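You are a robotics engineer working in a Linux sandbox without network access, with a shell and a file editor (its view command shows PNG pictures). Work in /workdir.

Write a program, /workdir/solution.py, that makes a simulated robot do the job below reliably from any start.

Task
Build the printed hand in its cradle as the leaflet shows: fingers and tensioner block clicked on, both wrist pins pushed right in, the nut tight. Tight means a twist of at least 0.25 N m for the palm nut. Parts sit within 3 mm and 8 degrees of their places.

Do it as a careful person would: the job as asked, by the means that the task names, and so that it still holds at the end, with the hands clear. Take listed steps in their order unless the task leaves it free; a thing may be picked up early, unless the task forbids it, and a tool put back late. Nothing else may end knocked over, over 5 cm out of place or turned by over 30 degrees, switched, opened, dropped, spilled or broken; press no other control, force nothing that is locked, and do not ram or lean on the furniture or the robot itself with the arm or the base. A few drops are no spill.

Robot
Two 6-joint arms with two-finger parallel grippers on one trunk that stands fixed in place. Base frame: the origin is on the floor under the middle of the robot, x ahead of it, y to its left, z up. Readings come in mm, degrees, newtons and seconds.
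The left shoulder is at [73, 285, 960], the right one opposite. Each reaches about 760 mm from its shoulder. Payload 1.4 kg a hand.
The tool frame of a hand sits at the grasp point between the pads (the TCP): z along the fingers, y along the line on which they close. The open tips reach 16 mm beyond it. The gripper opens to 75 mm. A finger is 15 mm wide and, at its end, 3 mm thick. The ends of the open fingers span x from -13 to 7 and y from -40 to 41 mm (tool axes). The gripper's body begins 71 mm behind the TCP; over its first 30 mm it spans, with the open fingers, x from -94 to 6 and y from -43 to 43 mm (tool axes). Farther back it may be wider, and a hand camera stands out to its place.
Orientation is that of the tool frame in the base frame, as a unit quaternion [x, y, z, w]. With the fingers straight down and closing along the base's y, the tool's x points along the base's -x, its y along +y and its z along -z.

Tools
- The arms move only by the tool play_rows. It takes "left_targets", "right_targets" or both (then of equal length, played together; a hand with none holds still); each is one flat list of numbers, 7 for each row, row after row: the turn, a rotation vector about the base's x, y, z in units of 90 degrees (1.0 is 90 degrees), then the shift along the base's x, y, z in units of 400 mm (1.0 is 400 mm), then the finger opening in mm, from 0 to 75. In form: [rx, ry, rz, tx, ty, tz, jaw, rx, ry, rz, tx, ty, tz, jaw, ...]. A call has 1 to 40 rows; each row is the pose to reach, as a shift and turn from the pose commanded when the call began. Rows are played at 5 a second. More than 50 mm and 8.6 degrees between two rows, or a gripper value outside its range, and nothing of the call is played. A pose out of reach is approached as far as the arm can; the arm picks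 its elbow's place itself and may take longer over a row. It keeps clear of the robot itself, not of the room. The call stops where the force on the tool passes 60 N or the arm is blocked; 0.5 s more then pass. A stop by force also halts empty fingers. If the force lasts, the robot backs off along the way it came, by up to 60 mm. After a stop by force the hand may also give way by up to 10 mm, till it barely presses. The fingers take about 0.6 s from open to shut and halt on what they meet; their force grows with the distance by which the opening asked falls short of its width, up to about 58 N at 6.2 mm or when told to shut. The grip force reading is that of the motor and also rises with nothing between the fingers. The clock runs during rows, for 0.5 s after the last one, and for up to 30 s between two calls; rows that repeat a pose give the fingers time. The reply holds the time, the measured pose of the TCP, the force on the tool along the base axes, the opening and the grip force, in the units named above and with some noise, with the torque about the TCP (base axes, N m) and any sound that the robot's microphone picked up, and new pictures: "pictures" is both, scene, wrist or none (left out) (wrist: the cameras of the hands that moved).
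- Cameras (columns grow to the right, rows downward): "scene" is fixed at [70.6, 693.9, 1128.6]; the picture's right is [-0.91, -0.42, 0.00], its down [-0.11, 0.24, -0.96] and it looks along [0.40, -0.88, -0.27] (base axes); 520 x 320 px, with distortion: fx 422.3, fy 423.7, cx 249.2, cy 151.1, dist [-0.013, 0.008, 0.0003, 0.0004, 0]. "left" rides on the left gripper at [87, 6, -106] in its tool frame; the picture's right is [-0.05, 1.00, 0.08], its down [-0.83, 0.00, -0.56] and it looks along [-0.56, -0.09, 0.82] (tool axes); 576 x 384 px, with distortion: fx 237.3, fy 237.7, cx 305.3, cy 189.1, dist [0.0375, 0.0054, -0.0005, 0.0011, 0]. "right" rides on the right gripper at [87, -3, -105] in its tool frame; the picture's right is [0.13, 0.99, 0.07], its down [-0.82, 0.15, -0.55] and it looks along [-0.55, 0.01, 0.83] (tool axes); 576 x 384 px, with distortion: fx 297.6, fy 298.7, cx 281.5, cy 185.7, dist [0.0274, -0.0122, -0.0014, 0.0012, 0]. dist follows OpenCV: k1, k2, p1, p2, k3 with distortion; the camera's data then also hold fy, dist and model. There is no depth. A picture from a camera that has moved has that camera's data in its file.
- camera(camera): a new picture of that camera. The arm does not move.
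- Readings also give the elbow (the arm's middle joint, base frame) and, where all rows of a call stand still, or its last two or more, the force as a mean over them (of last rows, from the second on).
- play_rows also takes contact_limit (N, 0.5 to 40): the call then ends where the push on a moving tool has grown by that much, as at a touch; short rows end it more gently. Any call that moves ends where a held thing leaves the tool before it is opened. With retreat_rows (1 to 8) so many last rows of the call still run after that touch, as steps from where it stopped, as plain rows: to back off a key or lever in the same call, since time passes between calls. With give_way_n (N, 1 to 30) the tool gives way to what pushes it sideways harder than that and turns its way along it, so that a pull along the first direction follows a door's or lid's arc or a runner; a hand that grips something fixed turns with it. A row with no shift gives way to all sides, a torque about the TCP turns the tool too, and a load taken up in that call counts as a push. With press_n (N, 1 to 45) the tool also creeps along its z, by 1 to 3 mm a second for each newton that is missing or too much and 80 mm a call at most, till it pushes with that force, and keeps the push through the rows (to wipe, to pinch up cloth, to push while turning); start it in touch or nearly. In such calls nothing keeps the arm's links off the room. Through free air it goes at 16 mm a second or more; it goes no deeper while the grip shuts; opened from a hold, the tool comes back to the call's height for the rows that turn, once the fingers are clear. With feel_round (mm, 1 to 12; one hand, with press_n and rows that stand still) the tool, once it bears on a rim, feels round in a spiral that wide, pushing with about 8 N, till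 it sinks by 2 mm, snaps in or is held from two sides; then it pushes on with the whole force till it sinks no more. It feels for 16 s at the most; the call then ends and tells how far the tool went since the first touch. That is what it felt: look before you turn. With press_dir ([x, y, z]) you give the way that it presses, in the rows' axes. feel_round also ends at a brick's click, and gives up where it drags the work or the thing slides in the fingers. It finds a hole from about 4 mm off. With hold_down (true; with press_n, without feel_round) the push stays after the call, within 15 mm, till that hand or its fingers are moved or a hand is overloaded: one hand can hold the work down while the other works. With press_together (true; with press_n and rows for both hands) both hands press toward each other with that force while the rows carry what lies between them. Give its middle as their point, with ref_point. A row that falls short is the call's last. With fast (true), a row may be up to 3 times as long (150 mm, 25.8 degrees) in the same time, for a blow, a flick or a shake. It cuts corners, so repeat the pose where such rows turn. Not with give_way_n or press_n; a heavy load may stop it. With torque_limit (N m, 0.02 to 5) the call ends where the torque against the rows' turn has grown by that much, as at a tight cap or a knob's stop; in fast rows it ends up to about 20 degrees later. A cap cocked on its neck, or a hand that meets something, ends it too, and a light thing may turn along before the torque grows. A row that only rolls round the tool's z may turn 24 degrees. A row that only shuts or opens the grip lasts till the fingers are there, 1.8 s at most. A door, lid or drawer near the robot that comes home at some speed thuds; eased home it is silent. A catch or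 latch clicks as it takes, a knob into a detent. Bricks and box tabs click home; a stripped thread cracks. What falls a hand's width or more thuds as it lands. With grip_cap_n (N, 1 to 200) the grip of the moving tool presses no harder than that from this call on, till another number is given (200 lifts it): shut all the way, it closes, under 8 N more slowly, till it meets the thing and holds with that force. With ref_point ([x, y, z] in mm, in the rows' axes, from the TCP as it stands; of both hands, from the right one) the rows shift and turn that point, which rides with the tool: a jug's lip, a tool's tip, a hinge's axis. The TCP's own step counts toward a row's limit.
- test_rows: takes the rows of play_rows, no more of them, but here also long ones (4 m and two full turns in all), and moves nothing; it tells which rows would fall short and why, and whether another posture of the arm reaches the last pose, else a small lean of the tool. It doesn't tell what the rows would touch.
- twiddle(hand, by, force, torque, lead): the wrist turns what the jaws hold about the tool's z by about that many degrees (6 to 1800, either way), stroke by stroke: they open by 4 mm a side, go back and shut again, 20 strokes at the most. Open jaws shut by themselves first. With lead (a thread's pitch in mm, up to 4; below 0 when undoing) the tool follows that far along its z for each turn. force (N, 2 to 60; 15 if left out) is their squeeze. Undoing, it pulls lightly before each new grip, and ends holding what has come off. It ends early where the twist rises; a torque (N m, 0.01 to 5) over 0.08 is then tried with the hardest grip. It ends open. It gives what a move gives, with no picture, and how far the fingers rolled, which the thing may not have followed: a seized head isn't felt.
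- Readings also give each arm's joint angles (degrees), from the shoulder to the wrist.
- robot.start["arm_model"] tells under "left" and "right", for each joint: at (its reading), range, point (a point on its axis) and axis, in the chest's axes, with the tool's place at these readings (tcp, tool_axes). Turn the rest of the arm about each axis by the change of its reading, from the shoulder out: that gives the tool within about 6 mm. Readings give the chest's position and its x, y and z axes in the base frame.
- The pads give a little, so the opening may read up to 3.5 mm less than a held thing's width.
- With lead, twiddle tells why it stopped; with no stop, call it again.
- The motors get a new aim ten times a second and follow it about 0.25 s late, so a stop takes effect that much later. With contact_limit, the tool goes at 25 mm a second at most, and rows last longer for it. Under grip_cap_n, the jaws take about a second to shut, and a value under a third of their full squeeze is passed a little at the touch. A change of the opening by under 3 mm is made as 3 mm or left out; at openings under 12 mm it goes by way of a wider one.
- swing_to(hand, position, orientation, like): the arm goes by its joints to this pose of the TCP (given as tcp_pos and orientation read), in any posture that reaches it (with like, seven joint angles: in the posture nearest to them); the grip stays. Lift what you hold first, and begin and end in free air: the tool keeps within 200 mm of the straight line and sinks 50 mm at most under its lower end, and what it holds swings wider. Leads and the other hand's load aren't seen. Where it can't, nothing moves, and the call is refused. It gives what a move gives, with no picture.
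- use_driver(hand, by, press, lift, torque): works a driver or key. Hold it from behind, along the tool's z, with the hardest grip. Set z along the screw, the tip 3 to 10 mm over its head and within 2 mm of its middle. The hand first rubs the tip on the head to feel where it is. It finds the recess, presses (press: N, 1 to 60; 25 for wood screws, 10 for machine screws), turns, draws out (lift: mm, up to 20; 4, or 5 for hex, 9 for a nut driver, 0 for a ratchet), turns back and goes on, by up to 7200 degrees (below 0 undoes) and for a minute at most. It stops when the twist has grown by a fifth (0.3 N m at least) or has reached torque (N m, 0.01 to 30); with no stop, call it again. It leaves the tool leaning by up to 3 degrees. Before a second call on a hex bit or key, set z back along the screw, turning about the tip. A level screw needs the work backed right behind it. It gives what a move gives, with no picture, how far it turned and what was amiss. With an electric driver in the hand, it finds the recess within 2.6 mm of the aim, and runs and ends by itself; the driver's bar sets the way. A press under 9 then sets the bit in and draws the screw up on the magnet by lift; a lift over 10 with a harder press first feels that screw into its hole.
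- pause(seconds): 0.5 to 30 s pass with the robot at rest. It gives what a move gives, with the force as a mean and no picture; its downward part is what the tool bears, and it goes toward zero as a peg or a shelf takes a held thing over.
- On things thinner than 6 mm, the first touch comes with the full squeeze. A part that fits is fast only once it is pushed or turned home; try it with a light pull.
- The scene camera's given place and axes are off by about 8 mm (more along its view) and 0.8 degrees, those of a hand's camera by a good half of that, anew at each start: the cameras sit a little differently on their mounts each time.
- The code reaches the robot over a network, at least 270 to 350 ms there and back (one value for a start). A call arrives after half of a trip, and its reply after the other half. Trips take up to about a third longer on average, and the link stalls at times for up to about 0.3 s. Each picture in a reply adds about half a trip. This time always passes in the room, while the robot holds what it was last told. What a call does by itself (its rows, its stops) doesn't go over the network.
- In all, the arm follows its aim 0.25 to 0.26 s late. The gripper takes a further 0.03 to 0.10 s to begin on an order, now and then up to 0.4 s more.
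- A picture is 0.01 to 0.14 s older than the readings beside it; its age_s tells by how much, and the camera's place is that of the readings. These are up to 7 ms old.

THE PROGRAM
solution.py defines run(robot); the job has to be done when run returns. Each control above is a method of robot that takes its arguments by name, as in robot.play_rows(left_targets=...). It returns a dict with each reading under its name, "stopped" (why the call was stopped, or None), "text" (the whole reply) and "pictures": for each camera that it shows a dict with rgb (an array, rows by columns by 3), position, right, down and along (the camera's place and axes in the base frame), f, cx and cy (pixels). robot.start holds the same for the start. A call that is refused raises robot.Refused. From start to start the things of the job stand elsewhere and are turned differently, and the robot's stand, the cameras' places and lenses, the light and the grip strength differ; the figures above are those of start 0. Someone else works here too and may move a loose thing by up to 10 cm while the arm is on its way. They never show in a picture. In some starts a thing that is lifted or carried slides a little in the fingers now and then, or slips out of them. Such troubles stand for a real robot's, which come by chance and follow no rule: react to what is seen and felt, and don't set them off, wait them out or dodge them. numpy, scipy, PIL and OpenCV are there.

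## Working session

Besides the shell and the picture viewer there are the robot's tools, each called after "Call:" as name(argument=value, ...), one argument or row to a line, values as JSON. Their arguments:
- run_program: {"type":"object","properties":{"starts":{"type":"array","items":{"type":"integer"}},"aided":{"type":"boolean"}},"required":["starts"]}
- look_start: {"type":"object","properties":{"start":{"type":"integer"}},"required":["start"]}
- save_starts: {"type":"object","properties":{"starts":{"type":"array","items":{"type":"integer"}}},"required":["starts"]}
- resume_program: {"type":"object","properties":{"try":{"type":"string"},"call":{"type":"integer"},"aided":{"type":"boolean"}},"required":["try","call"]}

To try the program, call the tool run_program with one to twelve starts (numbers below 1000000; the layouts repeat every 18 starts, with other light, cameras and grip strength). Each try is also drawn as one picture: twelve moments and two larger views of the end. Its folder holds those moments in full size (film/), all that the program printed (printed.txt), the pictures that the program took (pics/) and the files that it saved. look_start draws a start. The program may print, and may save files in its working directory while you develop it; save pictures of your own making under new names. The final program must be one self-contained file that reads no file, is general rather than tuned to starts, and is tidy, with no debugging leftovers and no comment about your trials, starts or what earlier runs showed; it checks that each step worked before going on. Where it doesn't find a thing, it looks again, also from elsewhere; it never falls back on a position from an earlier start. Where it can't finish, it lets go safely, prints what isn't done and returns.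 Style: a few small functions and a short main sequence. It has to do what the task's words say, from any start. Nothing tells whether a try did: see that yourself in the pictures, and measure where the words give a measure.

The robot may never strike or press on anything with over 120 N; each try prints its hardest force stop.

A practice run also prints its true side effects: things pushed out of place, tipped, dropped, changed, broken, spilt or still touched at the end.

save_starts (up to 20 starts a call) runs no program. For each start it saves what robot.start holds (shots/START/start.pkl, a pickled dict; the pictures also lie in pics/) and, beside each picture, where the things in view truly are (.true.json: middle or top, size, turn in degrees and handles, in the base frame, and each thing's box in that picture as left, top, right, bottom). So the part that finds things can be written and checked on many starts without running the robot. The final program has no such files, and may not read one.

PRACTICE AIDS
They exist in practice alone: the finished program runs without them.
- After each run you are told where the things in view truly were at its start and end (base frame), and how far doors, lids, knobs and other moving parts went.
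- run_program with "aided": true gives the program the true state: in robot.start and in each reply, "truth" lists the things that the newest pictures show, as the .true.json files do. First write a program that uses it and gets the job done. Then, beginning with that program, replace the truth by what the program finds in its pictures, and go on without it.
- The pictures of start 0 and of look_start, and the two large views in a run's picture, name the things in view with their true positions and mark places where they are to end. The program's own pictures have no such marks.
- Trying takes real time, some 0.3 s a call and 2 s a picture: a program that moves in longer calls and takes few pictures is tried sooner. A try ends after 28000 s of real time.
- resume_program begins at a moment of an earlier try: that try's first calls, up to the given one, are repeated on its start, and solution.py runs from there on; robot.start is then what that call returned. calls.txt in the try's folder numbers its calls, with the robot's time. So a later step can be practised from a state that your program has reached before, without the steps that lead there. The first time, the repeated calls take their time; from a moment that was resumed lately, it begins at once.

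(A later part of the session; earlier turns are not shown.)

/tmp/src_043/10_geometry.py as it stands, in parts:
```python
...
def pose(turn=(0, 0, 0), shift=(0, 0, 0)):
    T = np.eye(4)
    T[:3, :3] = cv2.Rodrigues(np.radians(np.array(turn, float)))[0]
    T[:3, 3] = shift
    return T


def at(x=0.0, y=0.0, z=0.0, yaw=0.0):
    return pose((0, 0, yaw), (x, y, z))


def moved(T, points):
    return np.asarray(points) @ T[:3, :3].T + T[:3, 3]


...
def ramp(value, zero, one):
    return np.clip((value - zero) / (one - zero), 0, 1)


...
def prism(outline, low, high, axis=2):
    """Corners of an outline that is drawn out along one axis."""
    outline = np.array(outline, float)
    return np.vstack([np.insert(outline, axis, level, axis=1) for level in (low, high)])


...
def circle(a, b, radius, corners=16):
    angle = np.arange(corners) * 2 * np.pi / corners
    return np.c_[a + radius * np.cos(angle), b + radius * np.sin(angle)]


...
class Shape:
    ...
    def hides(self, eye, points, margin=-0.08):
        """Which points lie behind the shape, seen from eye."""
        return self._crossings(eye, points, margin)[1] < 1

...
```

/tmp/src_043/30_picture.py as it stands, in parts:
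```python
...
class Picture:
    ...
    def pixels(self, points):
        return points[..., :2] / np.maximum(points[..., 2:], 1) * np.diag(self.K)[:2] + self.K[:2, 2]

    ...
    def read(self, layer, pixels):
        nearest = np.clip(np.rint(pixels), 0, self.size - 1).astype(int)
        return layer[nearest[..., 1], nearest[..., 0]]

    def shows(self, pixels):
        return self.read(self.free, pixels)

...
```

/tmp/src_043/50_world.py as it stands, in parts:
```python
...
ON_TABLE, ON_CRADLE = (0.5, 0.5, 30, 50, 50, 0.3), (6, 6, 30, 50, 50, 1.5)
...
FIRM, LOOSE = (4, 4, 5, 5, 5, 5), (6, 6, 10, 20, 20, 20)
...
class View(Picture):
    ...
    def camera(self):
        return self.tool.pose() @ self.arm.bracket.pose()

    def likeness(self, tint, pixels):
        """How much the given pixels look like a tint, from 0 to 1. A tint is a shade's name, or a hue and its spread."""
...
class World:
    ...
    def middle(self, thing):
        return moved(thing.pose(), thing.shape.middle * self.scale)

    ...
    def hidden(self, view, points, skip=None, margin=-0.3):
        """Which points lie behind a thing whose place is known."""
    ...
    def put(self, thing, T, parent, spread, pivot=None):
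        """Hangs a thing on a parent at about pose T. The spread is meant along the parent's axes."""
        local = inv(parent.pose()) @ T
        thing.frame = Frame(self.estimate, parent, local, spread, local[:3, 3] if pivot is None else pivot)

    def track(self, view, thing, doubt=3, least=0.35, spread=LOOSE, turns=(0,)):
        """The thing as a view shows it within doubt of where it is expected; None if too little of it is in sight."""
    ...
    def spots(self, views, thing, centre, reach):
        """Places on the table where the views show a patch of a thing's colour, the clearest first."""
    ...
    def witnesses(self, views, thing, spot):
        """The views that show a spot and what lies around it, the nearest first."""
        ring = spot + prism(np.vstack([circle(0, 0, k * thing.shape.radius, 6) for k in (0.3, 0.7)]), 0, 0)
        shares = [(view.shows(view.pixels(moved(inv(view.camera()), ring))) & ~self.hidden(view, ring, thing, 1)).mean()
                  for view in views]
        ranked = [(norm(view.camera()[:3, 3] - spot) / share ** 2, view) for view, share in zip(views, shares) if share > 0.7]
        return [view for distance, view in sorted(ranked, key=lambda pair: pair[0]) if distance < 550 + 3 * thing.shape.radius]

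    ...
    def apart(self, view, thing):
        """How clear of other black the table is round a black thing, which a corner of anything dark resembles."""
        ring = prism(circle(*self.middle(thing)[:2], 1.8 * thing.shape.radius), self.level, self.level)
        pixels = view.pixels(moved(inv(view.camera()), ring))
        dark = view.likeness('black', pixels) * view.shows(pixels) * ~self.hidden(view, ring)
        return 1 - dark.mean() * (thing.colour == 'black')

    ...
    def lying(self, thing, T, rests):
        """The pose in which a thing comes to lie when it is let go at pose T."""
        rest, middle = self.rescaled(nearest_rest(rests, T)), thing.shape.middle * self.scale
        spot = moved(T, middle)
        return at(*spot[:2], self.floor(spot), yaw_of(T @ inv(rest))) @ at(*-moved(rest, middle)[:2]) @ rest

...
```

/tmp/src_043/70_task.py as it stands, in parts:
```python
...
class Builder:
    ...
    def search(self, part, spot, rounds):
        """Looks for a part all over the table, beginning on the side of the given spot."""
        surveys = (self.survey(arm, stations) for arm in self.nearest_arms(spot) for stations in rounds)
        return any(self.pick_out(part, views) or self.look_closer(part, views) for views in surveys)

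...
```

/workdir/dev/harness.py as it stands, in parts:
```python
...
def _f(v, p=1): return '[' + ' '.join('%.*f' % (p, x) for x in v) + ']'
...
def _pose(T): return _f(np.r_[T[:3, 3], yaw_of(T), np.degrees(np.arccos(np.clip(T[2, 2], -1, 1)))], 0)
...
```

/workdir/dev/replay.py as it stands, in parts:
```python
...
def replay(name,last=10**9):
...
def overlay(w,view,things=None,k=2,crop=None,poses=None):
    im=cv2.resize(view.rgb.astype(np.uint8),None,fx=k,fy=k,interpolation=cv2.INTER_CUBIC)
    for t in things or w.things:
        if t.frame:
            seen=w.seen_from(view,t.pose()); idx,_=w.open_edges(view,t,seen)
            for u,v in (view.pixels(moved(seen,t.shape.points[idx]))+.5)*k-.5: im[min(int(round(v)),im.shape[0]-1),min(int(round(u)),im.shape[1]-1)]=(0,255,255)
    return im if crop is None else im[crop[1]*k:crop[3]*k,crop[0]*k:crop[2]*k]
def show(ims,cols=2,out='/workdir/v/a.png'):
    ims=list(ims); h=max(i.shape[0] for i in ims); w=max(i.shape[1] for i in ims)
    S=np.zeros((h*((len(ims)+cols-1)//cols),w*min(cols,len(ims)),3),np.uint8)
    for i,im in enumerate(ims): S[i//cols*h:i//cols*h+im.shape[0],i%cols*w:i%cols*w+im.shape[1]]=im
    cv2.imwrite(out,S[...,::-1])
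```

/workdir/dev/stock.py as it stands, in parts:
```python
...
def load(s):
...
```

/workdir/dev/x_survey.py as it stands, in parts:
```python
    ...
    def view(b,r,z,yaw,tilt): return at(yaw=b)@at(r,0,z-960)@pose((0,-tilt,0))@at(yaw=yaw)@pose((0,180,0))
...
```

View /workdir/runs/043_start188/film.png

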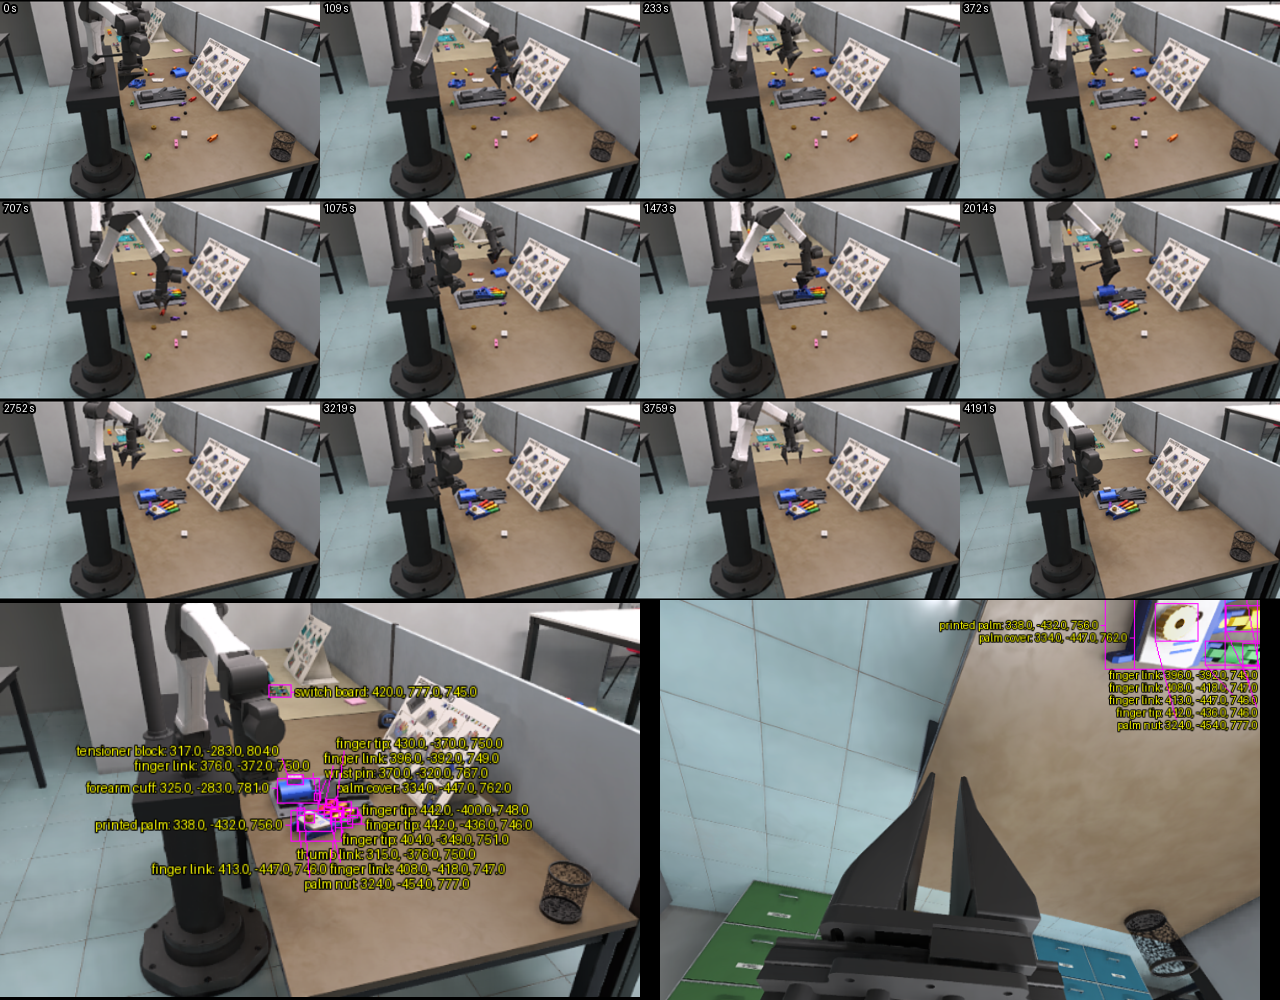

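```bash
cd /workdir && for s in 176 185; do sed -n '/PLAN nut/,/WIND/p' runs/043_start$s/log.txt | cut -c1-170 | tail -16; done; grep -n -i "pop" runs/043_start185/log.txt | cut -c1-200; cat > /tmp/q.py <<'E'
exec(open('dev/stock.py').read())
b,w=load(26)
for p in b.parts[-3:-1]: print(p.name,_pose(p.pose()) if p.frame else None)
E
python3 /tmp/q.py; grep -h "PLAN .* wrist pin" runs/03[09]_start{44,116}/log.txt runs/04?_start134/log.txt 2>/dev/null | cut -c1-120; grep "find second" runs/043_start188/log.txt | grep -v "NOT F" | cut -c1-150; cat dev/replay.py
```

```text
#1042 t=303 PLAN nut at [290 90 742 -39 1] left cost 1 w 22 lean -2  
  #1044 confirm True e=0.86 c=0.87 lat 0.5 ray -0.0 rot 1.8 | true [-0.1 -0.3 -0.3] -77 0
  #1047 confirm True e=0.72 c=0.85 lat 0.7 ray -2.7 rot 0.8 | true [0.6 -0.2 -0.3] -77 0
  #1052 hold w=21.8 e=0.63 c=0.88 lat 0.5 ray -2.3 rot 2.8 [-0.5 2.0 0.0 -1.1 -0.0 -0.2] | true [0.0 0.2 -1.3] -78 0
  #1054 hold w=21.8 e=0.56 c=0.90 lat 0.1 ray -1.6 rot 1.2 [-0.8 2.8 0.0 -1.3 -0.0 -0.2] | true [0.1 -0.8 -2.1] -81 3
  #1056 hold w=21.8 e=0.54 c=0.92 lat 0.1 ray -1.8 rot 0.8 [-1.0 3.0 0.1 -1.3 -0.1 -0.3] | true [-0.1 -0.9 -1.7] -81 4
  #1056 SEAT 0 e=0.54 st=0.00 [0.2 -0.6 0.2 -0.4 -0.0 1.3]
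  #1062 hold w=21.4 e=0.55 c=0.93 lat 0.1 ray -2.8 rot 0.8 [-0.8 3.2 0.1 -1.2 -0.0 -0.3] | true [0.5 -0.3 -1.8] -81 5
  #1062 LOWER nut [0.2 -0.4 -0.0 1.8 0.6 2.8] base [0.2 -0.3 0.2 -0.1 -0.0 0.3]
  #1064 hold w=21.4 e=0.50 c=0.92 lat 0.0 ray -2.3 rot 0.4 [-0.7 3.4 0.1 -1.2 -0.0 -0.3] | true [0.8 -0.9 -1.5] -81 4
  #1069 hold w=21.4 e=0.56 c=0.92 lat 0.0 ray -1.9 rot 0.4 [-0.8 3.4 0.1 -1.2 -0.0 -0.4] | true [0.8 -0.8 -1.4] -81 4
  #1069 SEAT 0 e=0.52 st=0.00 [0.2 -0.4 0.2 -0.5 0.3 1.4]
  #1073 hold w=21.4 e=0.59 c=0.96 lat 0.2 ray -2.3 rot 0.7 [-0.9 3.4 0.1 -1.1 -0.0 -0.4] | true [0.5 -0.5 -1.2] -82 0
  #1073 LOWER nut [0.4 0.3 0.2 -0.6 -0.2 0.2] base [-0.0 -0.3 -0.0 0.2 0.1 0.3]
  #1078 RESULT nut e=0.77 c=0.82 lat 0.5 ray -2.6 rot 2.3 [0.0 0.1 -0.1 -0.1 -0.2 -0.0] 
  #1092 WIND 0.09 z=37.3 2:9/3 7:6/2 7:7/3 7:10/3 7:8/3 5:7/2
#572 t=152 PLAN nut at [241 67 733 99 1] right cost 1 w 24 lean -0  
  #575 confirm True e=0.79 c=0.62 lat 0.6 ray -2.4 rot 0.4 
  #578 confirm True e=0.66 c=0.69 lat 0.6 ray -1.5 rot 1.1 
  #582 hold w=23.5 e=0.60 c=0.73 lat 0.4 ray -0.9 rot 0.6 [-0.1 -0.4 -0.0 -1.0 -0.2 -0.2] 
  #585 hold w=23.5 e=0.46 c=0.77 lat 0.2 ray 0.8 rot 1.0 [-0.3 -0.6 0.0 -1.0 -0.3 -0.2] 
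  #587 hold w=23.5 e=0.51 c=0.79 lat 0.1 ray 0.7 rot 0.7 [-0.5 -0.7 0.0 -1.0 -0.4 -0.1] 
  #587 SEAT 0 e=0.56 st=0.00 [0.5 -0.6 0.4 0.5 0.3 0.6]
  #591 hold w=23.5 e=0.46 c=0.81 lat 0.2 ray -0.9 rot 0.7 [-0.5 -0.9 0.0 -0.9 -0.4 -0.1] 
  #591 LOWER nut [0.2 0.0 0.3 -0.6 0.0 0.9] base [0.2 -0.4 0.1 0.3 0.7 0.0]
  #596 RESULT nut e=0.77 c=0.66 lat 0.3 ray -1.0 rot 1.4 [-0.0 0.0 -0.0 0.4 0.2 0.0] 
    #605 play_rows F=[2.6, -1.4, 3.4] w=23.2 heard: pop
    #606 play_rows F=[2.7, -1.7, 3.1] w=23.2 heard: snap
  #609 WIND 0.08 z=37.3 2:6/2 7:5/2 7:6/2 7:11/2 7:6/2 4:10/2
225:    #605 play_rows F=[2.6, -1.4, 3.4] w=23.2 heard: pop
first wrist pin [478 -469 743 76 0]
second wrist pin [584 -199 743 -95 0]
#1059 t=194 PLAN first wrist pin at [479 -469 744 74 2] right cost 2 w 18 lean -22  
#1091 t=211 PLAN second wrist pin at [585 -198 744 -94 0] right cost 4 w 18 lean -18  relay [469 -98 744 -60 0]
#1109 t=220 PLAN second wrist pin at [469 -98 744 -60 0] right cost 2 w 18 lean -24  
#1167 t=239 PLAN first wrist pin at [479 -468 744 74 2] right cost 2 w 18 lean -22  
#1198 t=262 PLAN second wrist pin at [585 -199 744 -94 1] right cost 3 w 18 lean -24  relay [469 -98 744 -60 0]
#1223 t=275 PLAN second wrist pin at [469 -98 744 -60 0] right cost 2 w 18 lean -24  
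  #85 find second wrist pin 8v 0.35 [585 -197 744 -93 0] 
  #1216 find second wrist pin 8v 0.36 [584 -197 744 -93 0] | true [-0.3 -0.8 -0.0] -94 90
  #1372 find second wrist pin 8v 0.34 [584 -197 744 -93 0] | true [-214.1 -120.7 23.0] 116 101
  #1524 find second wrist pin 8v 0.36 [584 -197 744 -93 0] | true [-0.4 -0.8 -0.0] -94 90
  #1675 find second wrist pin 8v 0.35 [584 -198 744 -93 0] | true [-214.2 -119.8 23.0] 116 101
  #1827 find second wrist pin 8v 0.37 [584 -197 744 -93 0] | true [-214.2 -120.4 23.0] 116 101
# offline replay of a logged run with the current solution.py (dev build). b=replay('008_start18', 38) stops before call 39.
import sys,pickle,json,zlib
exec(compile(open('/workdir/solution.py').read(),'solution.py','exec'))
class Stop(BaseException): pass
def records(name):
    f=open(f'/workdir/runs/{name}/log.pkl','rb')
    while True:
        try: yield pickle.loads(zlib.decompress(pickle.load(f)))
        except EOFError: return
class Replay:
    replay=1
    class Refused(Exception): pass
    def __init__(s,name,last): s.it=records(name); s.start=next(s.it)[2]; s.n=0; s.last=last
    nxt=None; prev=None
    def peek(s):
        if s.nxt is None:
            try: s.nxt=next(s.it)
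            except StopIteration: raise Stop()
        return s.nxt
    def take(s):
        out=s.peek(); s.nxt=None; s.n+=1; LOG.n=s.n-1
        if s.n>s.last: raise Stop()
        if out[0]!='camera': s.prev=out[2]
        return out[2]
    def __getattr__(s,name):
        def call(**kw):
            if name=='camera':
                while s.peek()[0]!='camera': B.arm.note(s.take())
                return s.take()
            nm,k,r=s.peek()
            if 'grip_cap_n' in kw:
                while nm=='play_rows' and 'grip_cap_n' not in k: B.arm.note(s.take()); nm,k,r=s.peek()
            if nm==name and ('grip_cap_n' in k)==('grip_cap_n' in kw): return s.take()
            LOG.n=s.n-1
            return {**(s.prev or s.start),'stopped':None}
        return call
_init=Builder.__init__
def _init2(b,r): globals()['B']=b; _init(b,r)
Builder.__init__=_init2
_plan0=plan
def replay(name,last=10**9):
    import re
    R={int(m[0]):list(map(float,m[1].split())) for m in re.findall(r'#(\d+) t=\d+ PLAN.*relay \[(.*)\]',open(f'/workdir/runs/{name}/log.txt').read())}
    def plan2(*a):
        g,relay=_plan0(*a); r=R.get(LOG.n)
        if relay is not None and r and norm(relay[:2,3]-r[:2])>3: relay=at(*r[:2],0,r[3]-yaw_of(relay))@at(*-relay[:2,3])@relay
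        return g,relay
    globals()['plan']=plan2
    try: run(Replay(name,last))
    except Stop: pass
    return B
def overlay(w,view,things=None,k=2,crop=None,poses=None):
    im=cv2.resize(view.rgb.astype(np.uint8),None,fx=k,fy=k,interpolation=cv2.INTER_CUBIC)
    for t in things or w.things:
        if t.frame:
            seen=w.seen_from(view,t.pose()); idx,_=w.open_edges(view,t,seen)
            for u,v in (view.pixels(moved(seen,t.shape.points[idx]))+.5)*k-.5: im[min(int(round(v)),im.shape[0]-1),min(int(round(u)),im.shape[1]-1)]=(0,255,255)
    return im if crop is None else im[crop[1]*k:crop[3]*k,crop[0]*k:crop[2]*k]
def show(ims,cols=2,out='/workdir/v/a.png'):
    ims=list(ims); h=max(i.shape[0] for i in ims); w=max(i.shape[1] for i in ims)
    S=np.zeros((h*((len(ims)+cols-1)//cols),w*min(cols,len(ims)),3),np.uint8)
    for i,im in enumerate(ims): S[i//cols*h:i//cols*h+im.shape[0],i%cols*w:i%cols*w+im.shape[1]]=im
    cv2.imwrite(out,S[...,::-1])
```

```bash
cd /workdir && cat src/50_world.py
```

```text
# ---------------------------------------------------------------- what has been seen

HUES = {'purple': (265, 35), 'red': (357, 16), 'orange': (21, 14), 'yellow': (47, 16), 'green': (125, 55),
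        'blue': (222, 25), 'pink': (335, 20), 'brass': (43, 18)}
WARM, ANY_WARM = ('red', 'orange', 'yellow'), (20, 40)
# How far a pose may be off: turns about x, y and z, then shifts.
ON_TABLE, ON_CRADLE = (0.5, 0.5, 30, 50, 50, 0.3), (6, 6, 30, 50, 50, 1.5)
IN_PLACE, ON_STUD = (0.4, 0.4, 1.5, 1.5, 1, 0.4), (0.3, 0.3, 30, 0.3, 0.3, 3)
GRIPPED, SLIPPED = (2, 3, 2, 1, 0.7, 1), (3, 15, 3, 6, 1, 6)
FIRM, LOOSE = (4, 4, 5, 5, 5, 5), (6, 6, 10, 20, 20, 20)


class Estimate:
    """Robust least squares over everything seen so far."""

    def __init__(self):
        self.x, self.spread, self.facts = np.zeros(0), np.zeros(0), []

    def unknowns(self, *spread):
        self.x, self.spread = np.r_[self.x, np.zeros(len(spread))], np.r_[self.spread, spread]
        return np.arange(len(self.x))[-len(spread):]

    def learn(self, index, misfit):
        """Notes that misfit(), six numbers that depend on the given unknowns, should vanish."""
        now, slopes = misfit(), np.zeros((6, len(index)))
        for column, i in enumerate(index):
            self.x[i] += 0.01
            slopes[:, column] = (misfit() - now) / 0.01
            self.x[i] -= 0.01
        self.facts.append((slopes.ravel(), np.tile(index, 6), [len(index)] * 6, now - slopes @ self.x[index]))

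    def solve(self):
        slopes, columns, counts, base = map(np.concatenate, zip(*self.facts))
        slopes = sparse.csr_matrix((slopes, columns, np.r_[0, np.cumsum(counts)]), (len(base), len(self.x)))
        for tolerance in (1000, 100, 20, 20):
            misfit = ((base + slopes @ self.x).reshape(-1, 6) ** 2).sum(1)
            weighted = slopes.T @ sparse.diags(np.repeat(1 / (1 + misfit / tolerance), 6))
            self.x = spsolve((weighted @ slopes + sparse.diags(self.spread ** -2)).tocsc(), -weighted @ base)


class Frame:
    """A pose that hangs on another one, with six unknown corrections about a pivot."""

    def __init__(self, estimate, parent, base, spread, pivot=None):
        self.estimate, self.parent, self.base, self.own = estimate, parent, base, estimate.unknowns(*spread)
        self.pivot = base if pivot is None else at(*pivot)
        self.beyond = inv(self.pivot) @ base

    def unknowns(self):
        return np.r_[self.parent.unknowns(), self.own] if self.parent else self.own

    def local(self):
        return self.pivot @ untwist(self.estimate.x[self.own]) @ self.beyond

    def pose(self):
        return self.parent.pose() @ self.local() if self.parent else self.local()


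class Posture:
    """Where an arm's tool truly is at given joint readings."""

    def __init__(self, arm, q):
        self.unknowns, self.pose = arm.unknowns, functools.partial(arm.real, q)


class Hand:
    """An arm's tool as it stood for its latest picture: what a held thing hangs on."""

    def __init__(self, arm):
        self.arm = arm

    def unknowns(self):
        return self.arm.view.tool.unknowns()

    def pose(self):
        return self.arm.view.tool.pose()


class View(Picture):
    """A picture of a hand camera, with the gripper blanked out and its grey used to balance the colours."""

    def __init__(self, arm, data, opening):
        super().__init__(data)
        self.arm = arm
        q = inverse(inv(arm.foot.base) @ camera_pose(data) @ inv(arm.bracket.base))
        self.stretch = ramp(q[2], 55, 20) ** 2  # the readings are least true with the elbow nearly straight
        self.tool = Frame(arm.estimate, Posture(arm, q), np.eye(4), np.repeat([0.15 + self.stretch / 3, 0.6 + 6 * self.stretch], 3))
        gripper = np.zeros(self.free.shape, np.uint8)
        for corners, _ in jaw_solids(arm.side, opening) + [(box(-94, 2, -48, 48, -110, -70), 'own')]:
            cv2.fillConvexPoly(gripper, cv2.convexHull(np.int32(self.pixels(moved(inv(arm.bracket.pose()), corners)))), 1)
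        self.free &= cv2.dilate(gripper, np.ones((7, 7))) == 0
        grey = np.median(unit(self.rgb[gripper > 0] + 2.0), axis=0)
        hsv = cv2.cvtColor(cv2.GaussianBlur(np.float32(self.rgb / grey), (0, 0), 0.8), cv2.COLOR_RGB2HSV)
        self.hsv = np.float16(hsv / (1, 1, np.median(hsv[self.free, 2])))

    def camera(self):
        return self.tool.pose() @ self.arm.bracket.pose()

    def likeness(self, tint, pixels):
        """How much the given pixels look like a tint, from 0 to 1. A tint is a shade's name, or a hue and its spread."""
        hue, saturation, value = np.moveaxis(np.float32(self.read(self.hsv, pixels)), -1, 0)
        if tint == 'black':
            return ramp(value, 1.0, 0.4) * ramp(saturation * value, 0.3, 0.1)
        if tint == 'white':
            return ramp(value, 0.5, 1.2) * ramp(saturation, 0.35, 0.08)
        if tint == 'grey':
            return ramp(saturation, 0.35, 0.15)
        middle, width = tint
        return np.exp(-(((hue - middle + 180) % 360 - 180) / width) ** 2) * ramp(saturation, 0.1, 0.8 if 12 < middle < 70 else 0.6)


class Thing:
    def __init__(self, name, colour, solids, spacing=1.2):
        self.name, self.colour, self.shape, self.frame = name, colour, Shape(solids, spacing), None
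        self.rests, self.large = [self.touching(at())], self.shape.radius > 60
        self.least_score = {'white': 0.38, 'black': 0.3, 'brass': 0.27}.get(colour, 0.19)
        self.tint, self.hues = HUES.get(colour, colour), []
        self.blanks = []  # the spots where a close look did not find it

    def touching(self, T):
        """A pose like T in which the thing just touches the ground."""
        return at(z=-moved(T, self.shape.corners)[:, 2].min()) @ T

    def unknowns(self):
        return self.frame.unknowns()

    def pose(self):
        return self.frame.pose()


def nearest_rest(rests, T):
    return max(rests, key=lambda rest: rest[2, :3] @ T[2, :3])


class Sighting:
    """A thing fitted into one view. Its pose is the camera's view of it, in the kit's units."""

    def __init__(self, view, thing, guess, index, spread=LOOSE):
        self.view, self.thing, shape = view, thing, thing.shape
        self.pose, self.firmness = view.fit(shape, guess, index, spread)
        self.edges = view.agreement(shape, [self.pose], index, 0.3)[0]
        pixels = view.pixels(moved(self.pose, shape.skin))
        shown = view.shows(pixels) & ~shape.hides(inv(self.pose)[:3, 3], shape.skin)
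        own, black = (pixels[shown & (shape.skin_paints == paint)] for paint in ('own', 'black'))
        matches = view.likeness(thing.tint, own), view.likeness('black', black)
        self.hues = (np.float32(view.read(view.hsv, own)[:, 0]) + 180) % 360 - 180
        self.colours = min([match.mean() for match in matches if len(match) > 4], default=0)
        self.score = self.edges * np.sqrt(self.colours)


class World:
    def __init__(self, things):
        self.estimate, self.things = Estimate(), things
        self.table = Frame(self.estimate, None, at(400, 0, 742), (0.01, 0.01, 0.01, 0.01, 0.01, 12))
        self.size = self.estimate.unknowns(6)

    @property
    def scale(self):
        return 0.95 + self.estimate.x[self.size[0]] / 100

    @property
    def level(self):
        return self.table.pose()[2, 3]

    def rescaled(self, T, power=1):
        T = np.array(T)
        T[..., :3, 3] *= self.scale ** power
        return T

    def seen_from(self, view, T):
        return self.rescaled(inv(view.camera()) @ T, -1)

    def floor(self, spot):
        """The height of what a thing would lie on at a spot: the table or the cradle."""
        cradle, column = self.things[0], np.array([(*spot[:2], self.level + height) for height in range(20)])
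        if not cradle.frame:
            return self.level
        inside = cradle.shape.depths(moved(inv(cradle.pose()), column) / self.scale).min(1) < 0.5
        return column[inside, 2].max(initial=self.level)

    def middle(self, thing):
        return moved(thing.pose(), thing.shape.middle * self.scale)

    def distances(self, points, part=None, part_pose=None):
        """How far points are from the known things, up to 15 mm. A part may be taken to lie at another pose."""
        distances = np.full(len(points), 15.0)
        for thing in self.things:
            if thing.frame:
                inside = moved(inv(part_pose if thing is part else thing.pose()), points) / self.scale
                close = norm(inside - thing.shape.middle, axis=1) < thing.shape.radius + 15
                if close.any():
                    distances[close] = np.minimum(distances[close], thing.shape.depths(inside[close]).min(1))
        return distances

    def hidden(self, view, points, skip=None, margin=-0.3):
        """Which points lie behind a thing whose place is known."""
        hidden, eye = np.zeros(len(points), bool), view.camera()[:3, 3]
        rays = unit(points - eye)
        for thing in self.things:
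            if thing.frame and thing is not skip:
                close = ~hidden & (norm(np.cross(rays, self.middle(thing) - eye), axis=1) < thing.shape.radius + 5)
                if close.any():
                    inward = inv(thing.pose())
                    hidden[close] = thing.shape.hides(moved(inward, eye) / self.scale,
                                                     moved(inward, points[close]) / self.scale, margin)
        return hidden

    def open_edges(self, view, thing, seen):
        """The edge points of a thing that a view shows, and their share of those that face it."""
        index = thing.shape.edges(inv(seen)[:3, 3])
        points = moved(seen, thing.shape.points[index])
        shown = view.shows(view.pixels(points)) & (points[:, 2] > 20)
        shown[shown] = ~self.hidden(view, moved(view.camera(), points[shown] * self.scale), thing)
        return index[shown], shown.sum() / max(len(index), 1)

    def accept(self, sighting):
        view, frame = sighting.view, sighting.thing.frame
        ray = sighting.pose[:3, :3].T @ moved(sighting.pose, sighting.thing.shape.middle)
        doubt = inv(sighting.firmness + np.eye(6) * 1e-4) + np.diag([12 / sighting.thing.shape.radius] * 3 + [0.25] * 3) ** 2
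        doubt[3:, 3:] += np.outer(ray, ray) * (0.6 / sighting.thing.shape.radius) ** 2
        weight = np.linalg.cholesky(inv(doubt)).T
        index = np.unique(np.r_[view.tool.unknowns(), view.arm.bracket.own, frame.unknowns(), self.size])
        self.estimate.learn(index, lambda: weight @ twist(inv(sighting.pose) @ self.seen_from(view, frame.pose())))

    def put(self, thing, T, parent, spread, pivot=None):
        """Hangs a thing on a parent at about pose T. The spread is meant along the parent's axes."""
        local = inv(parent.pose()) @ T
        thing.frame = Frame(self.estimate, parent, local, spread, local[:3, 3] if pivot is None else pivot)

    def track(self, view, thing, doubt=3, least=0.35, spread=LOOSE, turns=(0,)):
        """The thing as a view shows it within doubt of where it is expected; None if too little of it is in sight."""
        seen = self.seen_from(view, thing.pose())
        middle = moved(seen, thing.shape.middle)
        if middle[2] < 0.45 * norm(middle) - thing.shape.radius or norm(middle) > 400 + 3 * thing.shape.radius:
            return None
        index, share = self.open_edges(view, thing, seen)
        if share >= least:
            steps, depths = around(doubt, max(norm(middle) / 220, doubt / 16)), around(min(1.5 * doubt, 18) * thing.large, 3)
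            poses = np.vstack([shifted(seen @ at(yaw=turn), steps, steps, depths) for turn in turns])
            seen = poses[view.agreement(thing.shape, poses, index[::len(index) // 200 + 1], 1.2).argmax()]
            index, share = self.open_edges(view, thing, seen)
        return Sighting(view, thing, seen, index, spread) if share >= least else None

    def spots(self, views, thing, centre, reach):
        """Places on the table where the views show a patch of a thing's colour, the clearest first."""
        x, y = np.meshgrid(around(reach[0], 3), around(reach[1], 3))
        points = moved(centre, np.dstack([x, y, 0 * x]))
        points[..., 2] = self.level + 0.6 * np.ptp(thing.shape.corners[:, 2])
        window = np.ones((int(thing.shape.radius / 3) * 2 + 3,) * 2)
        total, weights = np.zeros(x.shape), np.full(x.shape, 0.1)
        for view in views:
            seen = moved(inv(view.camera()), points)
            pixels, distance = view.pixels(seen), norm(seen, axis=2)
            shown = view.shows(pixels) & (seen[..., 2] > 20) & (distance < 500 + 2 * thing.shape.radius)
            like = np.ones(x.shape, np.float32)
            like[shown] = view.likeness(thing.tint, pixels[shown])
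            weight = shown * (300 / distance) ** 2
            total += weight * cv2.morphologyEx(like, cv2.MORPH_TOPHAT, window)
            weights += weight
        like = np.subtract(*[cv2.GaussianBlur(total / weights, (0, 0), thing.shape.radius / k) for k in (10, 3)])
        peaks = (like == cv2.dilate(like, window)) & (like > 0.03)
        return [spot for spot in points[peaks][np.argsort(-like[peaks])] if all(norm(spot - blank) > 25 for blank in thing.blanks)]

    def witnesses(self, views, thing, spot):
        """The views that show a spot and what lies around it, the nearest first."""
        ring = spot + prism(np.vstack([circle(0, 0, k * thing.shape.radius, 6) for k in (0.3, 0.7)]), 0, 0)
        shares = [(view.shows(view.pixels(moved(inv(view.camera()), ring))) & ~self.hidden(view, ring, thing, 1)).mean()
                  for view in views]
        ranked = [(norm(view.camera()[:3, 3] - spot) / share ** 2, view) for view, share in zip(views, shares) if share > 0.7]
        return [view for distance, view in sorted(ranked, key=lambda pair: pair[0]) if distance < 550 + 3 * thing.shape.radius]

    def examine(self, view, thing, spot, rests):
        """The best sighting of a thing that lies near a spot."""
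        shape, floor, sightings = thing.shape, self.floor(spot), []
        steps = around(4 + shape.radius / 4, max(norm(spot - view.camera()[:3, 3]) / 160, shape.radius / 20))
        for rest in rests:
            lying, scores, guesses = self.rescaled(at(*-moved(rest, shape.middle)[:2]) @ rest), [], []
            for yaw in range(0, 360, 10):
                poses = self.seen_from(view, shifted(at(*spot[:2], floor, yaw) @ lying, steps, steps))
                agreement = view.agreement(shape, poses, shape.edges(inv(poses[len(poses) // 2])[:3, 3], 200), 1.2)
                scores.append(agreement.max())
                guesses.append(poses[agreement.argmax()])
            peaks = scores * (scores >= np.maximum(np.roll(scores, 1), np.roll(scores, -1)))
            sightings += [Sighting(view, thing, guesses[i], shape.edges(inv(guesses[i])[:3, 3], 600))
                          for i in np.argsort(-peaks)[:3]]
        best = max(sightings, key=lambda sighting: sighting.score)
        return min((sighting for sighting in sightings if sighting is best or sighting.score > 0.7 * best.score),
                   key=lambda sighting: view.unexplained(shape, sighting.pose, moved(best.pose, shape.middle)))

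    def apart(self, view, thing):
        """How clear of other black the table is round a black thing, which a corner of anything dark resembles."""
        ring = prism(circle(*self.middle(thing)[:2], 1.8 * thing.shape.radius), self.level, self.level)
        pixels = view.pixels(moved(inv(view.camera()), ring))
        dark = view.likeness('black', pixels) * view.shows(pixels) * ~self.hidden(view, ring)
        return 1 - dark.mean() * (thing.colour == 'black')

    def vacant(self, thing):
        """Tells whether a thing's place isn't taken by another one."""
        others = [other for other in self.things[1:] if other.frame and other is not thing]
        return all(norm(self.middle(other) - self.middle(thing)) > 10 for other in others)

    def find(self, thing, views, centre, reach):
        """Looks for a thing within reach (x, y) of a pose on the table. Returns how clearly it was seen, if at all."""
        best, tried, rests = (thing.least_score, None, []), 0, thing.rests if thing.touched else thing.rests[:1]
        for spot in self.spots(views, thing, centre, reach)[:80]:
            witnesses = self.witnesses(views, thing, spot)[:4] if tried < 8 else []
            tried += bool(witnesses)
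            for view in witnesses[:2]:
                self.put(thing, self.grounded(self.examine(view, thing, spot, rests), rests), self.table, ON_TABLE)
                sightings = list(filter(None, (self.track(view, thing, 4, 0.6, FIRM) for view in witnesses)))
                score = sum(sighting.score * self.apart(sighting.view, thing) for sighting in sightings) / (len(sightings) + 0.2)
                if score > best[0] and self.vacant(thing):
                    best = score, thing.frame, sightings
        score, thing.frame, sightings = best
        thing.hues = [hue for sighting in sightings for hue in sighting.hues]
        for sighting in sightings:
            self.accept(sighting)
        self.estimate.solve()
        return score if sightings else 0

    def lying(self, thing, T, rests):
        """The pose in which a thing comes to lie when it is let go at pose T."""
        rest, middle = self.rescaled(nearest_rest(rests, T)), thing.shape.middle * self.scale
        spot = moved(T, middle)
        return at(*spot[:2], self.floor(spot), yaw_of(T @ inv(rest))) @ at(*-moved(rest, middle)[:2]) @ rest

    def grounded(self, sighting, rests):
        """The lying pose that looks most like a sighting."""
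        camera, thing = sighting.view.camera(), sighting.thing
        T, middle = camera @ self.rescaled(sighting.pose), thing.shape.middle * self.scale
        ray, drop = moved(T, middle) - camera[:3, 3], moved(self.lying(thing, T, rests) - T, middle)[2]
        return self.lying(thing, at(*ray * drop / ray[2]) @ T, rests)

    def calibrate(self, views, things):
        """Learns the arms' errors, the table's height and the kit's size from parts that several views show."""
        sightings, known = [], len(self.estimate.facts)
        for thing in things:
            found = [self.examine(view, thing, spot, thing.rests[:1]) for view in views
                     for spot in self.spots([view], thing, at(450, -100), (330, 800))[:2] if self.witnesses([view], thing, spot)]
            best = max(found, key=lambda sighting: sighting.score, default=None)
            if best and best.score > 0.25:
                self.put(thing, self.grounded(best, thing.rests[:1]), self.table, ON_TABLE)
                sightings += [sighting for sighting in found if sighting.score > 0.6 * best.score
                              and near(self.grounded(sighting, thing.rests[:1]), thing.pose(), 80, 20)]
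        for _ in range(3):
            del self.estimate.facts[known:]
            for sighting in sightings:
                self.accept(sighting)
            self.estimate.solve()

    def find_fixture(self, thing, views, centre, reach, exact=True):
        """Finds a large thing by its outline, within reach (x, y, turn) of a pose on the table."""
        for step, blur in ((8, 4), (2, 1.2)):
            poses = np.vstack([shifted(centre @ at(yaw=yaw), around(reach[0], step), around(reach[1], step))
                               for yaw in around(reach[2], step / 2)])
            scores = 0
            for view in views:
                seen = self.seen_from(view, poses @ self.rescaled(thing.rests[0]))
                index = thing.shape.edges(inv(seen[len(seen) // 2])[:3, 3], 150)
                scores += view.agreement(thing.shape, seen, index, blur)
            centre, reach = poses[scores.argmax()], (12, 12, 6)
        self.put(thing, centre @ self.rescaled(thing.rests[0]), self.table, (0.1, 0.1, 10, 30, 30, 1))
        sightings = [sighting for view in views if (sighting := self.track(view, thing, 3, 0.25)) and sighting.edges > 0.2]
        for sighting in sightings if exact else []:
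            self.accept(sighting)
        self.estimate.solve()
        return len(sightings) > 1
```

```bash
cd /workdir && cat > /tmp/q.py <<'E'
exec(open('dev/replay.py').read())
import io; OUT=sys.stdout; sys.stdout=io.StringIO()
F=[]
_find=World.find
def find(w,t,views,c,r):
    out=_find(w,t,views,c,r)
    if 'pin' in t.name: F.append((LOG.n,t.name,views,c,r,out))
    return out
World.find=find
b=replay('043_start188',93); w=b.world; sys.stdout=OUT
p=b.parts[-2]; ims=[]
for n,name,views,c,r,out in F:
    print(n,name,len(views),'%.2f'%out)
    if name!=p.name or len(views)==3 and n<90: continue
    w.put(p,w.lying(p,at(585,-197,744,-93),p.rests),w.table,ON_TABLE); m=w.middle(p); p.blanks=[]
    S=w.spots(views,p,c,r); print('  spot rank',[i for i,s in enumerate(S) if norm(s-m)<20],len(S))
    for v in w.witnesses(views,p,m)[:4]:
        s=w.track(v,p,4,0.6,FIRM)
        print('   ',v.arm.side,'d %.0f'%norm(v.camera()[:3,3]-m),s and 'e %.2f c %.2f apart %.2f'%(s.edges,s.colours,w.apart(v,p)))
        u,vv=np.int32(v.pixels(moved(inv(v.camera()),m[None]))[0]); u=np.clip(u,50,526); vv=np.clip(vv,40,344)
        ims.append(overlay(w,v,[b.cradle],3,(u-50,vv-40,u+50,vv+40)))
show(ims,4)
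E
python3 /tmp/q.py
```

```text
41 first wrist pin 18 0.39
41 second wrist pin 18 0.38
  spot rank [1] 116
    right d 354 e 0.49 c 0.76 apart 0.93
    right d 414 e 0.48 c 0.86 apart 0.97
    right d 462 None
    right d 465 None
47 first wrist pin 3 0.39
54 second wrist pin 3 0.00
61 second wrist pin 3 0.00
68 second wrist pin 3 0.00
85 second wrist pin 8 0.35
  spot rank [12] 109
    right d 261 e 0.41 c 0.97 apart 0.48
    right d 358 e 0.55 c 0.78 apart 0.99
92 second wrist pin 3 0.00
  spot rank [1] 11
    right d 250 e 0.36 c 0.99 apart 0.53
    right d 260 e 0.52 c 0.94 apart 0.66
    right d 262 e 0.55 c 0.98 apart 0.51
```

View /workdir/v/a.png

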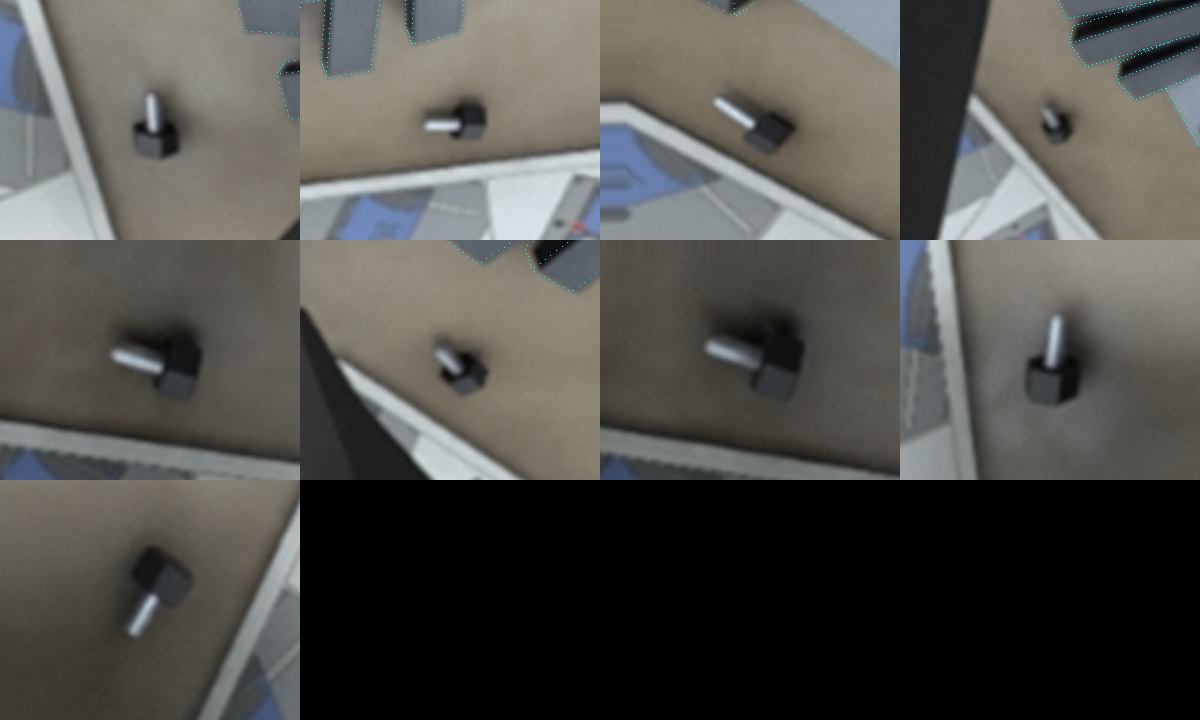

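```bash
cd /workdir && cat > /tmp/q2.py <<'E'
exec(open('dev/replay.py').read())
import io,re; OUT=sys.stdout; sys.stdout=io.StringIO()
name=sys.argv[1]; txt=open(f'runs/{name}/log.txt').read()
last=int(re.search(r'#(\d+) t=\d+ PLAN palm',txt)[1])
true=[np.array(re.search(r'PLAN %s wrist pin at \[(.*?)\]'%k,txt)[1].split()[:2],float) if re.search(r'PLAN %s wrist pin at'%k,txt) else np.array([585,-197.]) for k in ('first','second')]
R=[]
_ap=World.apart
def apart(w,view,thing):
    out=_ap(w,view,thing)
    if thing.colour=='black':
        s=w.track(view,thing,4,0.6,FIRM)
        ring = prism(circle(*w.middle(thing)[:2], 1.8 * thing.shape.radius), w.level, w.level)
        pixels = view.pixels(moved(inv(view.camera()), ring))
        dark = view.likeness('black', pixels) * view.shows(pixels) * ~w.hidden(view, ring)
        sh=thing.shape; px=view.pixels(moved(s.pose,sh.skin)); ok=view.shows(px)&~sh.hides(inv(s.pose)[:3,3],sh.skin)&(sh.skin_paints=='own')
        own=np.median(np.float32(view.read(view.hsv,px[ok])[:,2])) if ok.any() else 1
        ratio=np.float32(view.read(view.hsv,pixels)[:,2])/own
        R.append((LOG.n,thing.name[0],id(thing.frame),thing.pose()[:2,3],s.score,out,*[1-(dark*ramp(ratio,a,b)).mean() for a,b in ((2,1.3),(2.5,1.5))],thing.frame))
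    return out
World.apart=apart
replay(name,last+1); sys.stdout=OUT
rows=[]
for k,g in itertools.groupby(R,key=lambda r:r[2]):
    g=list(g); sc=[sum(r[4]*r[i] for r in g)/(len(g)+.2) for i in (5,6,7)]
    t=min(norm(g[0][3]-x) for x in true)<15
    if g[0][1]=='s' or g[0][0]>41: rows.append((t,g[0][0],g[0][3],sc))
print(name[-3:],'TRUE',*['#%d%s'%(n,_f(sc,2)) for t,n,p,sc in rows if t],'FALSE',*['#%d%s%s'%(n,_f(p,0),_f(sc,2)) for t,n,p,sc in sorted(rows,key=lambda r:-r[3][1]) if not t][:3])
E
ls runs | grep ^043 | xargs -P2 -n1 python3 /tmp/q2.py
```

```text
173 TRUE #41[0.34 0.34 0.34] #41[0.33 0.34 0.33] #50[0.47 0.48 0.48] #50[0.48 0.49 0.48] FALSE #41[294 386][0.08 0.11 0.10] #41[298 426][0.10 0.10 0.10] #41[209 -484][0.06 0.08 0.06]
174 TRUE #42[0.38 0.39 0.38] #42[0.39 0.40 0.39] #42[0.34 0.36 0.35] #42[0.36 0.38 0.37] #42[0.34 0.36 0.35] #42[0.36 0.38 0.37] #51[0.41 0.46 0.44] #51[0.38 0.43 0.42] FALSE #42[284 -688][0.12 0.13 0.12] #42[445 108][0.12 0.13 0.12] #42[445 108][0.12 0.12 0.12]
176 TRUE #42[0.49 0.49 0.49] #42[0.49 0.50 0.50] #42[0.43 0.43 0.43] #42[0.43 0.43 0.43] #42[0.43 0.43 0.43] #42[0.43 0.43 0.43] FALSE #42[412 484][0.09 0.09 0.09] #42[412 484][0.09 0.09 0.09] #42[237 514][0.06 0.06 0.06]
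182 TRUE #41[0.34 0.39 0.38] #41[0.32 0.37 0.36] #54[0.44 0.50 0.47] #54[0.42 0.47 0.44] #61[0.39 0.41 0.40] #61[0.39 0.41 0.40] FALSE #41[105 -567][0.16 0.17 0.17] #41[97 -536][0.14 0.15 0.15] #61[460 -137][0.12 0.14 0.13]
186 TRUE #40[0.39 0.39 0.39] #40[0.39 0.39 0.39] #68[0.50 0.56 0.55] #68[0.49 0.55 0.55] FALSE #68[412 -644][0.31 0.36 0.36] #40[627 -131][0.26 0.26 0.26] #68[408 -640][0.15 0.17 0.17]
185 TRUE #42[0.48 0.49 0.49] #42[0.49 0.49 0.49] #42[0.48 0.48 0.48] #42[0.48 0.48 0.48] #42[0.48 0.48 0.48] #42[0.48 0.48 0.48] FALSE #42[216 -793][0.15 0.17 0.16] #42[216 -793][0.15 0.17 0.16] #42[203 -510][0.11 0.11 0.11]
190 TRUE #41[0.41 0.41 0.41] #41[0.40 0.40 0.40] FALSE #41[272 -909][0.23 0.23 0.23] #41[250 -712][0.15 0.17 0.17] #41[250 -713][0.15 0.16 0.15]
188 TRUE #41[0.38 0.39 0.39] #41[0.31 0.32 0.32] #47[0.39 0.46 0.43] #47[0.39 0.45 0.43] #54[0.26 0.40 0.36] #54[0.27 0.40 0.36] #85[0.35 0.42 0.41] #85[0.34 0.41 0.41] #92[0.25 0.37 0.33] #92[0.24 0.36 0.32] FALSE #85[297 90][0.24 0.24 0.24] #85[548 6][0.17 0.18 0.18] #41[401 -637][0.17 0.17 0.17]
191 TRUE #41[0.36 0.36 0.36] #41[0.36 0.36 0.36] #57[0.51 0.51 0.51] #57[0.49 0.49 0.49] FALSE #41[407 431][0.13 0.14 0.13] #41[199 -482][0.07 0.13 0.11] #41[409 434][0.10 0.11 0.11]
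192 TRUE #41[0.45 0.45 0.45] #41[0.44 0.44 0.44] FALSE #41[600 -413][0.14 0.14 0.14] #41[600 -414][0.14 0.14 0.14] #41[256 -386][0.10 0.10 0.10]
209 TRUE #85[0.49 0.49 0.49] #85[0.48 0.48 0.48] FALSE #85[690 257][0.18 0.18 0.18] #41[199 -475][0.13 0.16 0.15] #85[537 377][0.13 0.15 0.15]
210 TRUE #41[0.41 0.43 0.43] #41[0.41 0.44 0.44] FALSE #41[600 -412][0.19 0.19 0.19] #41[600 -413][0.17 0.17 0.17] #41[179 443][0.08 0.09 0.08]
```

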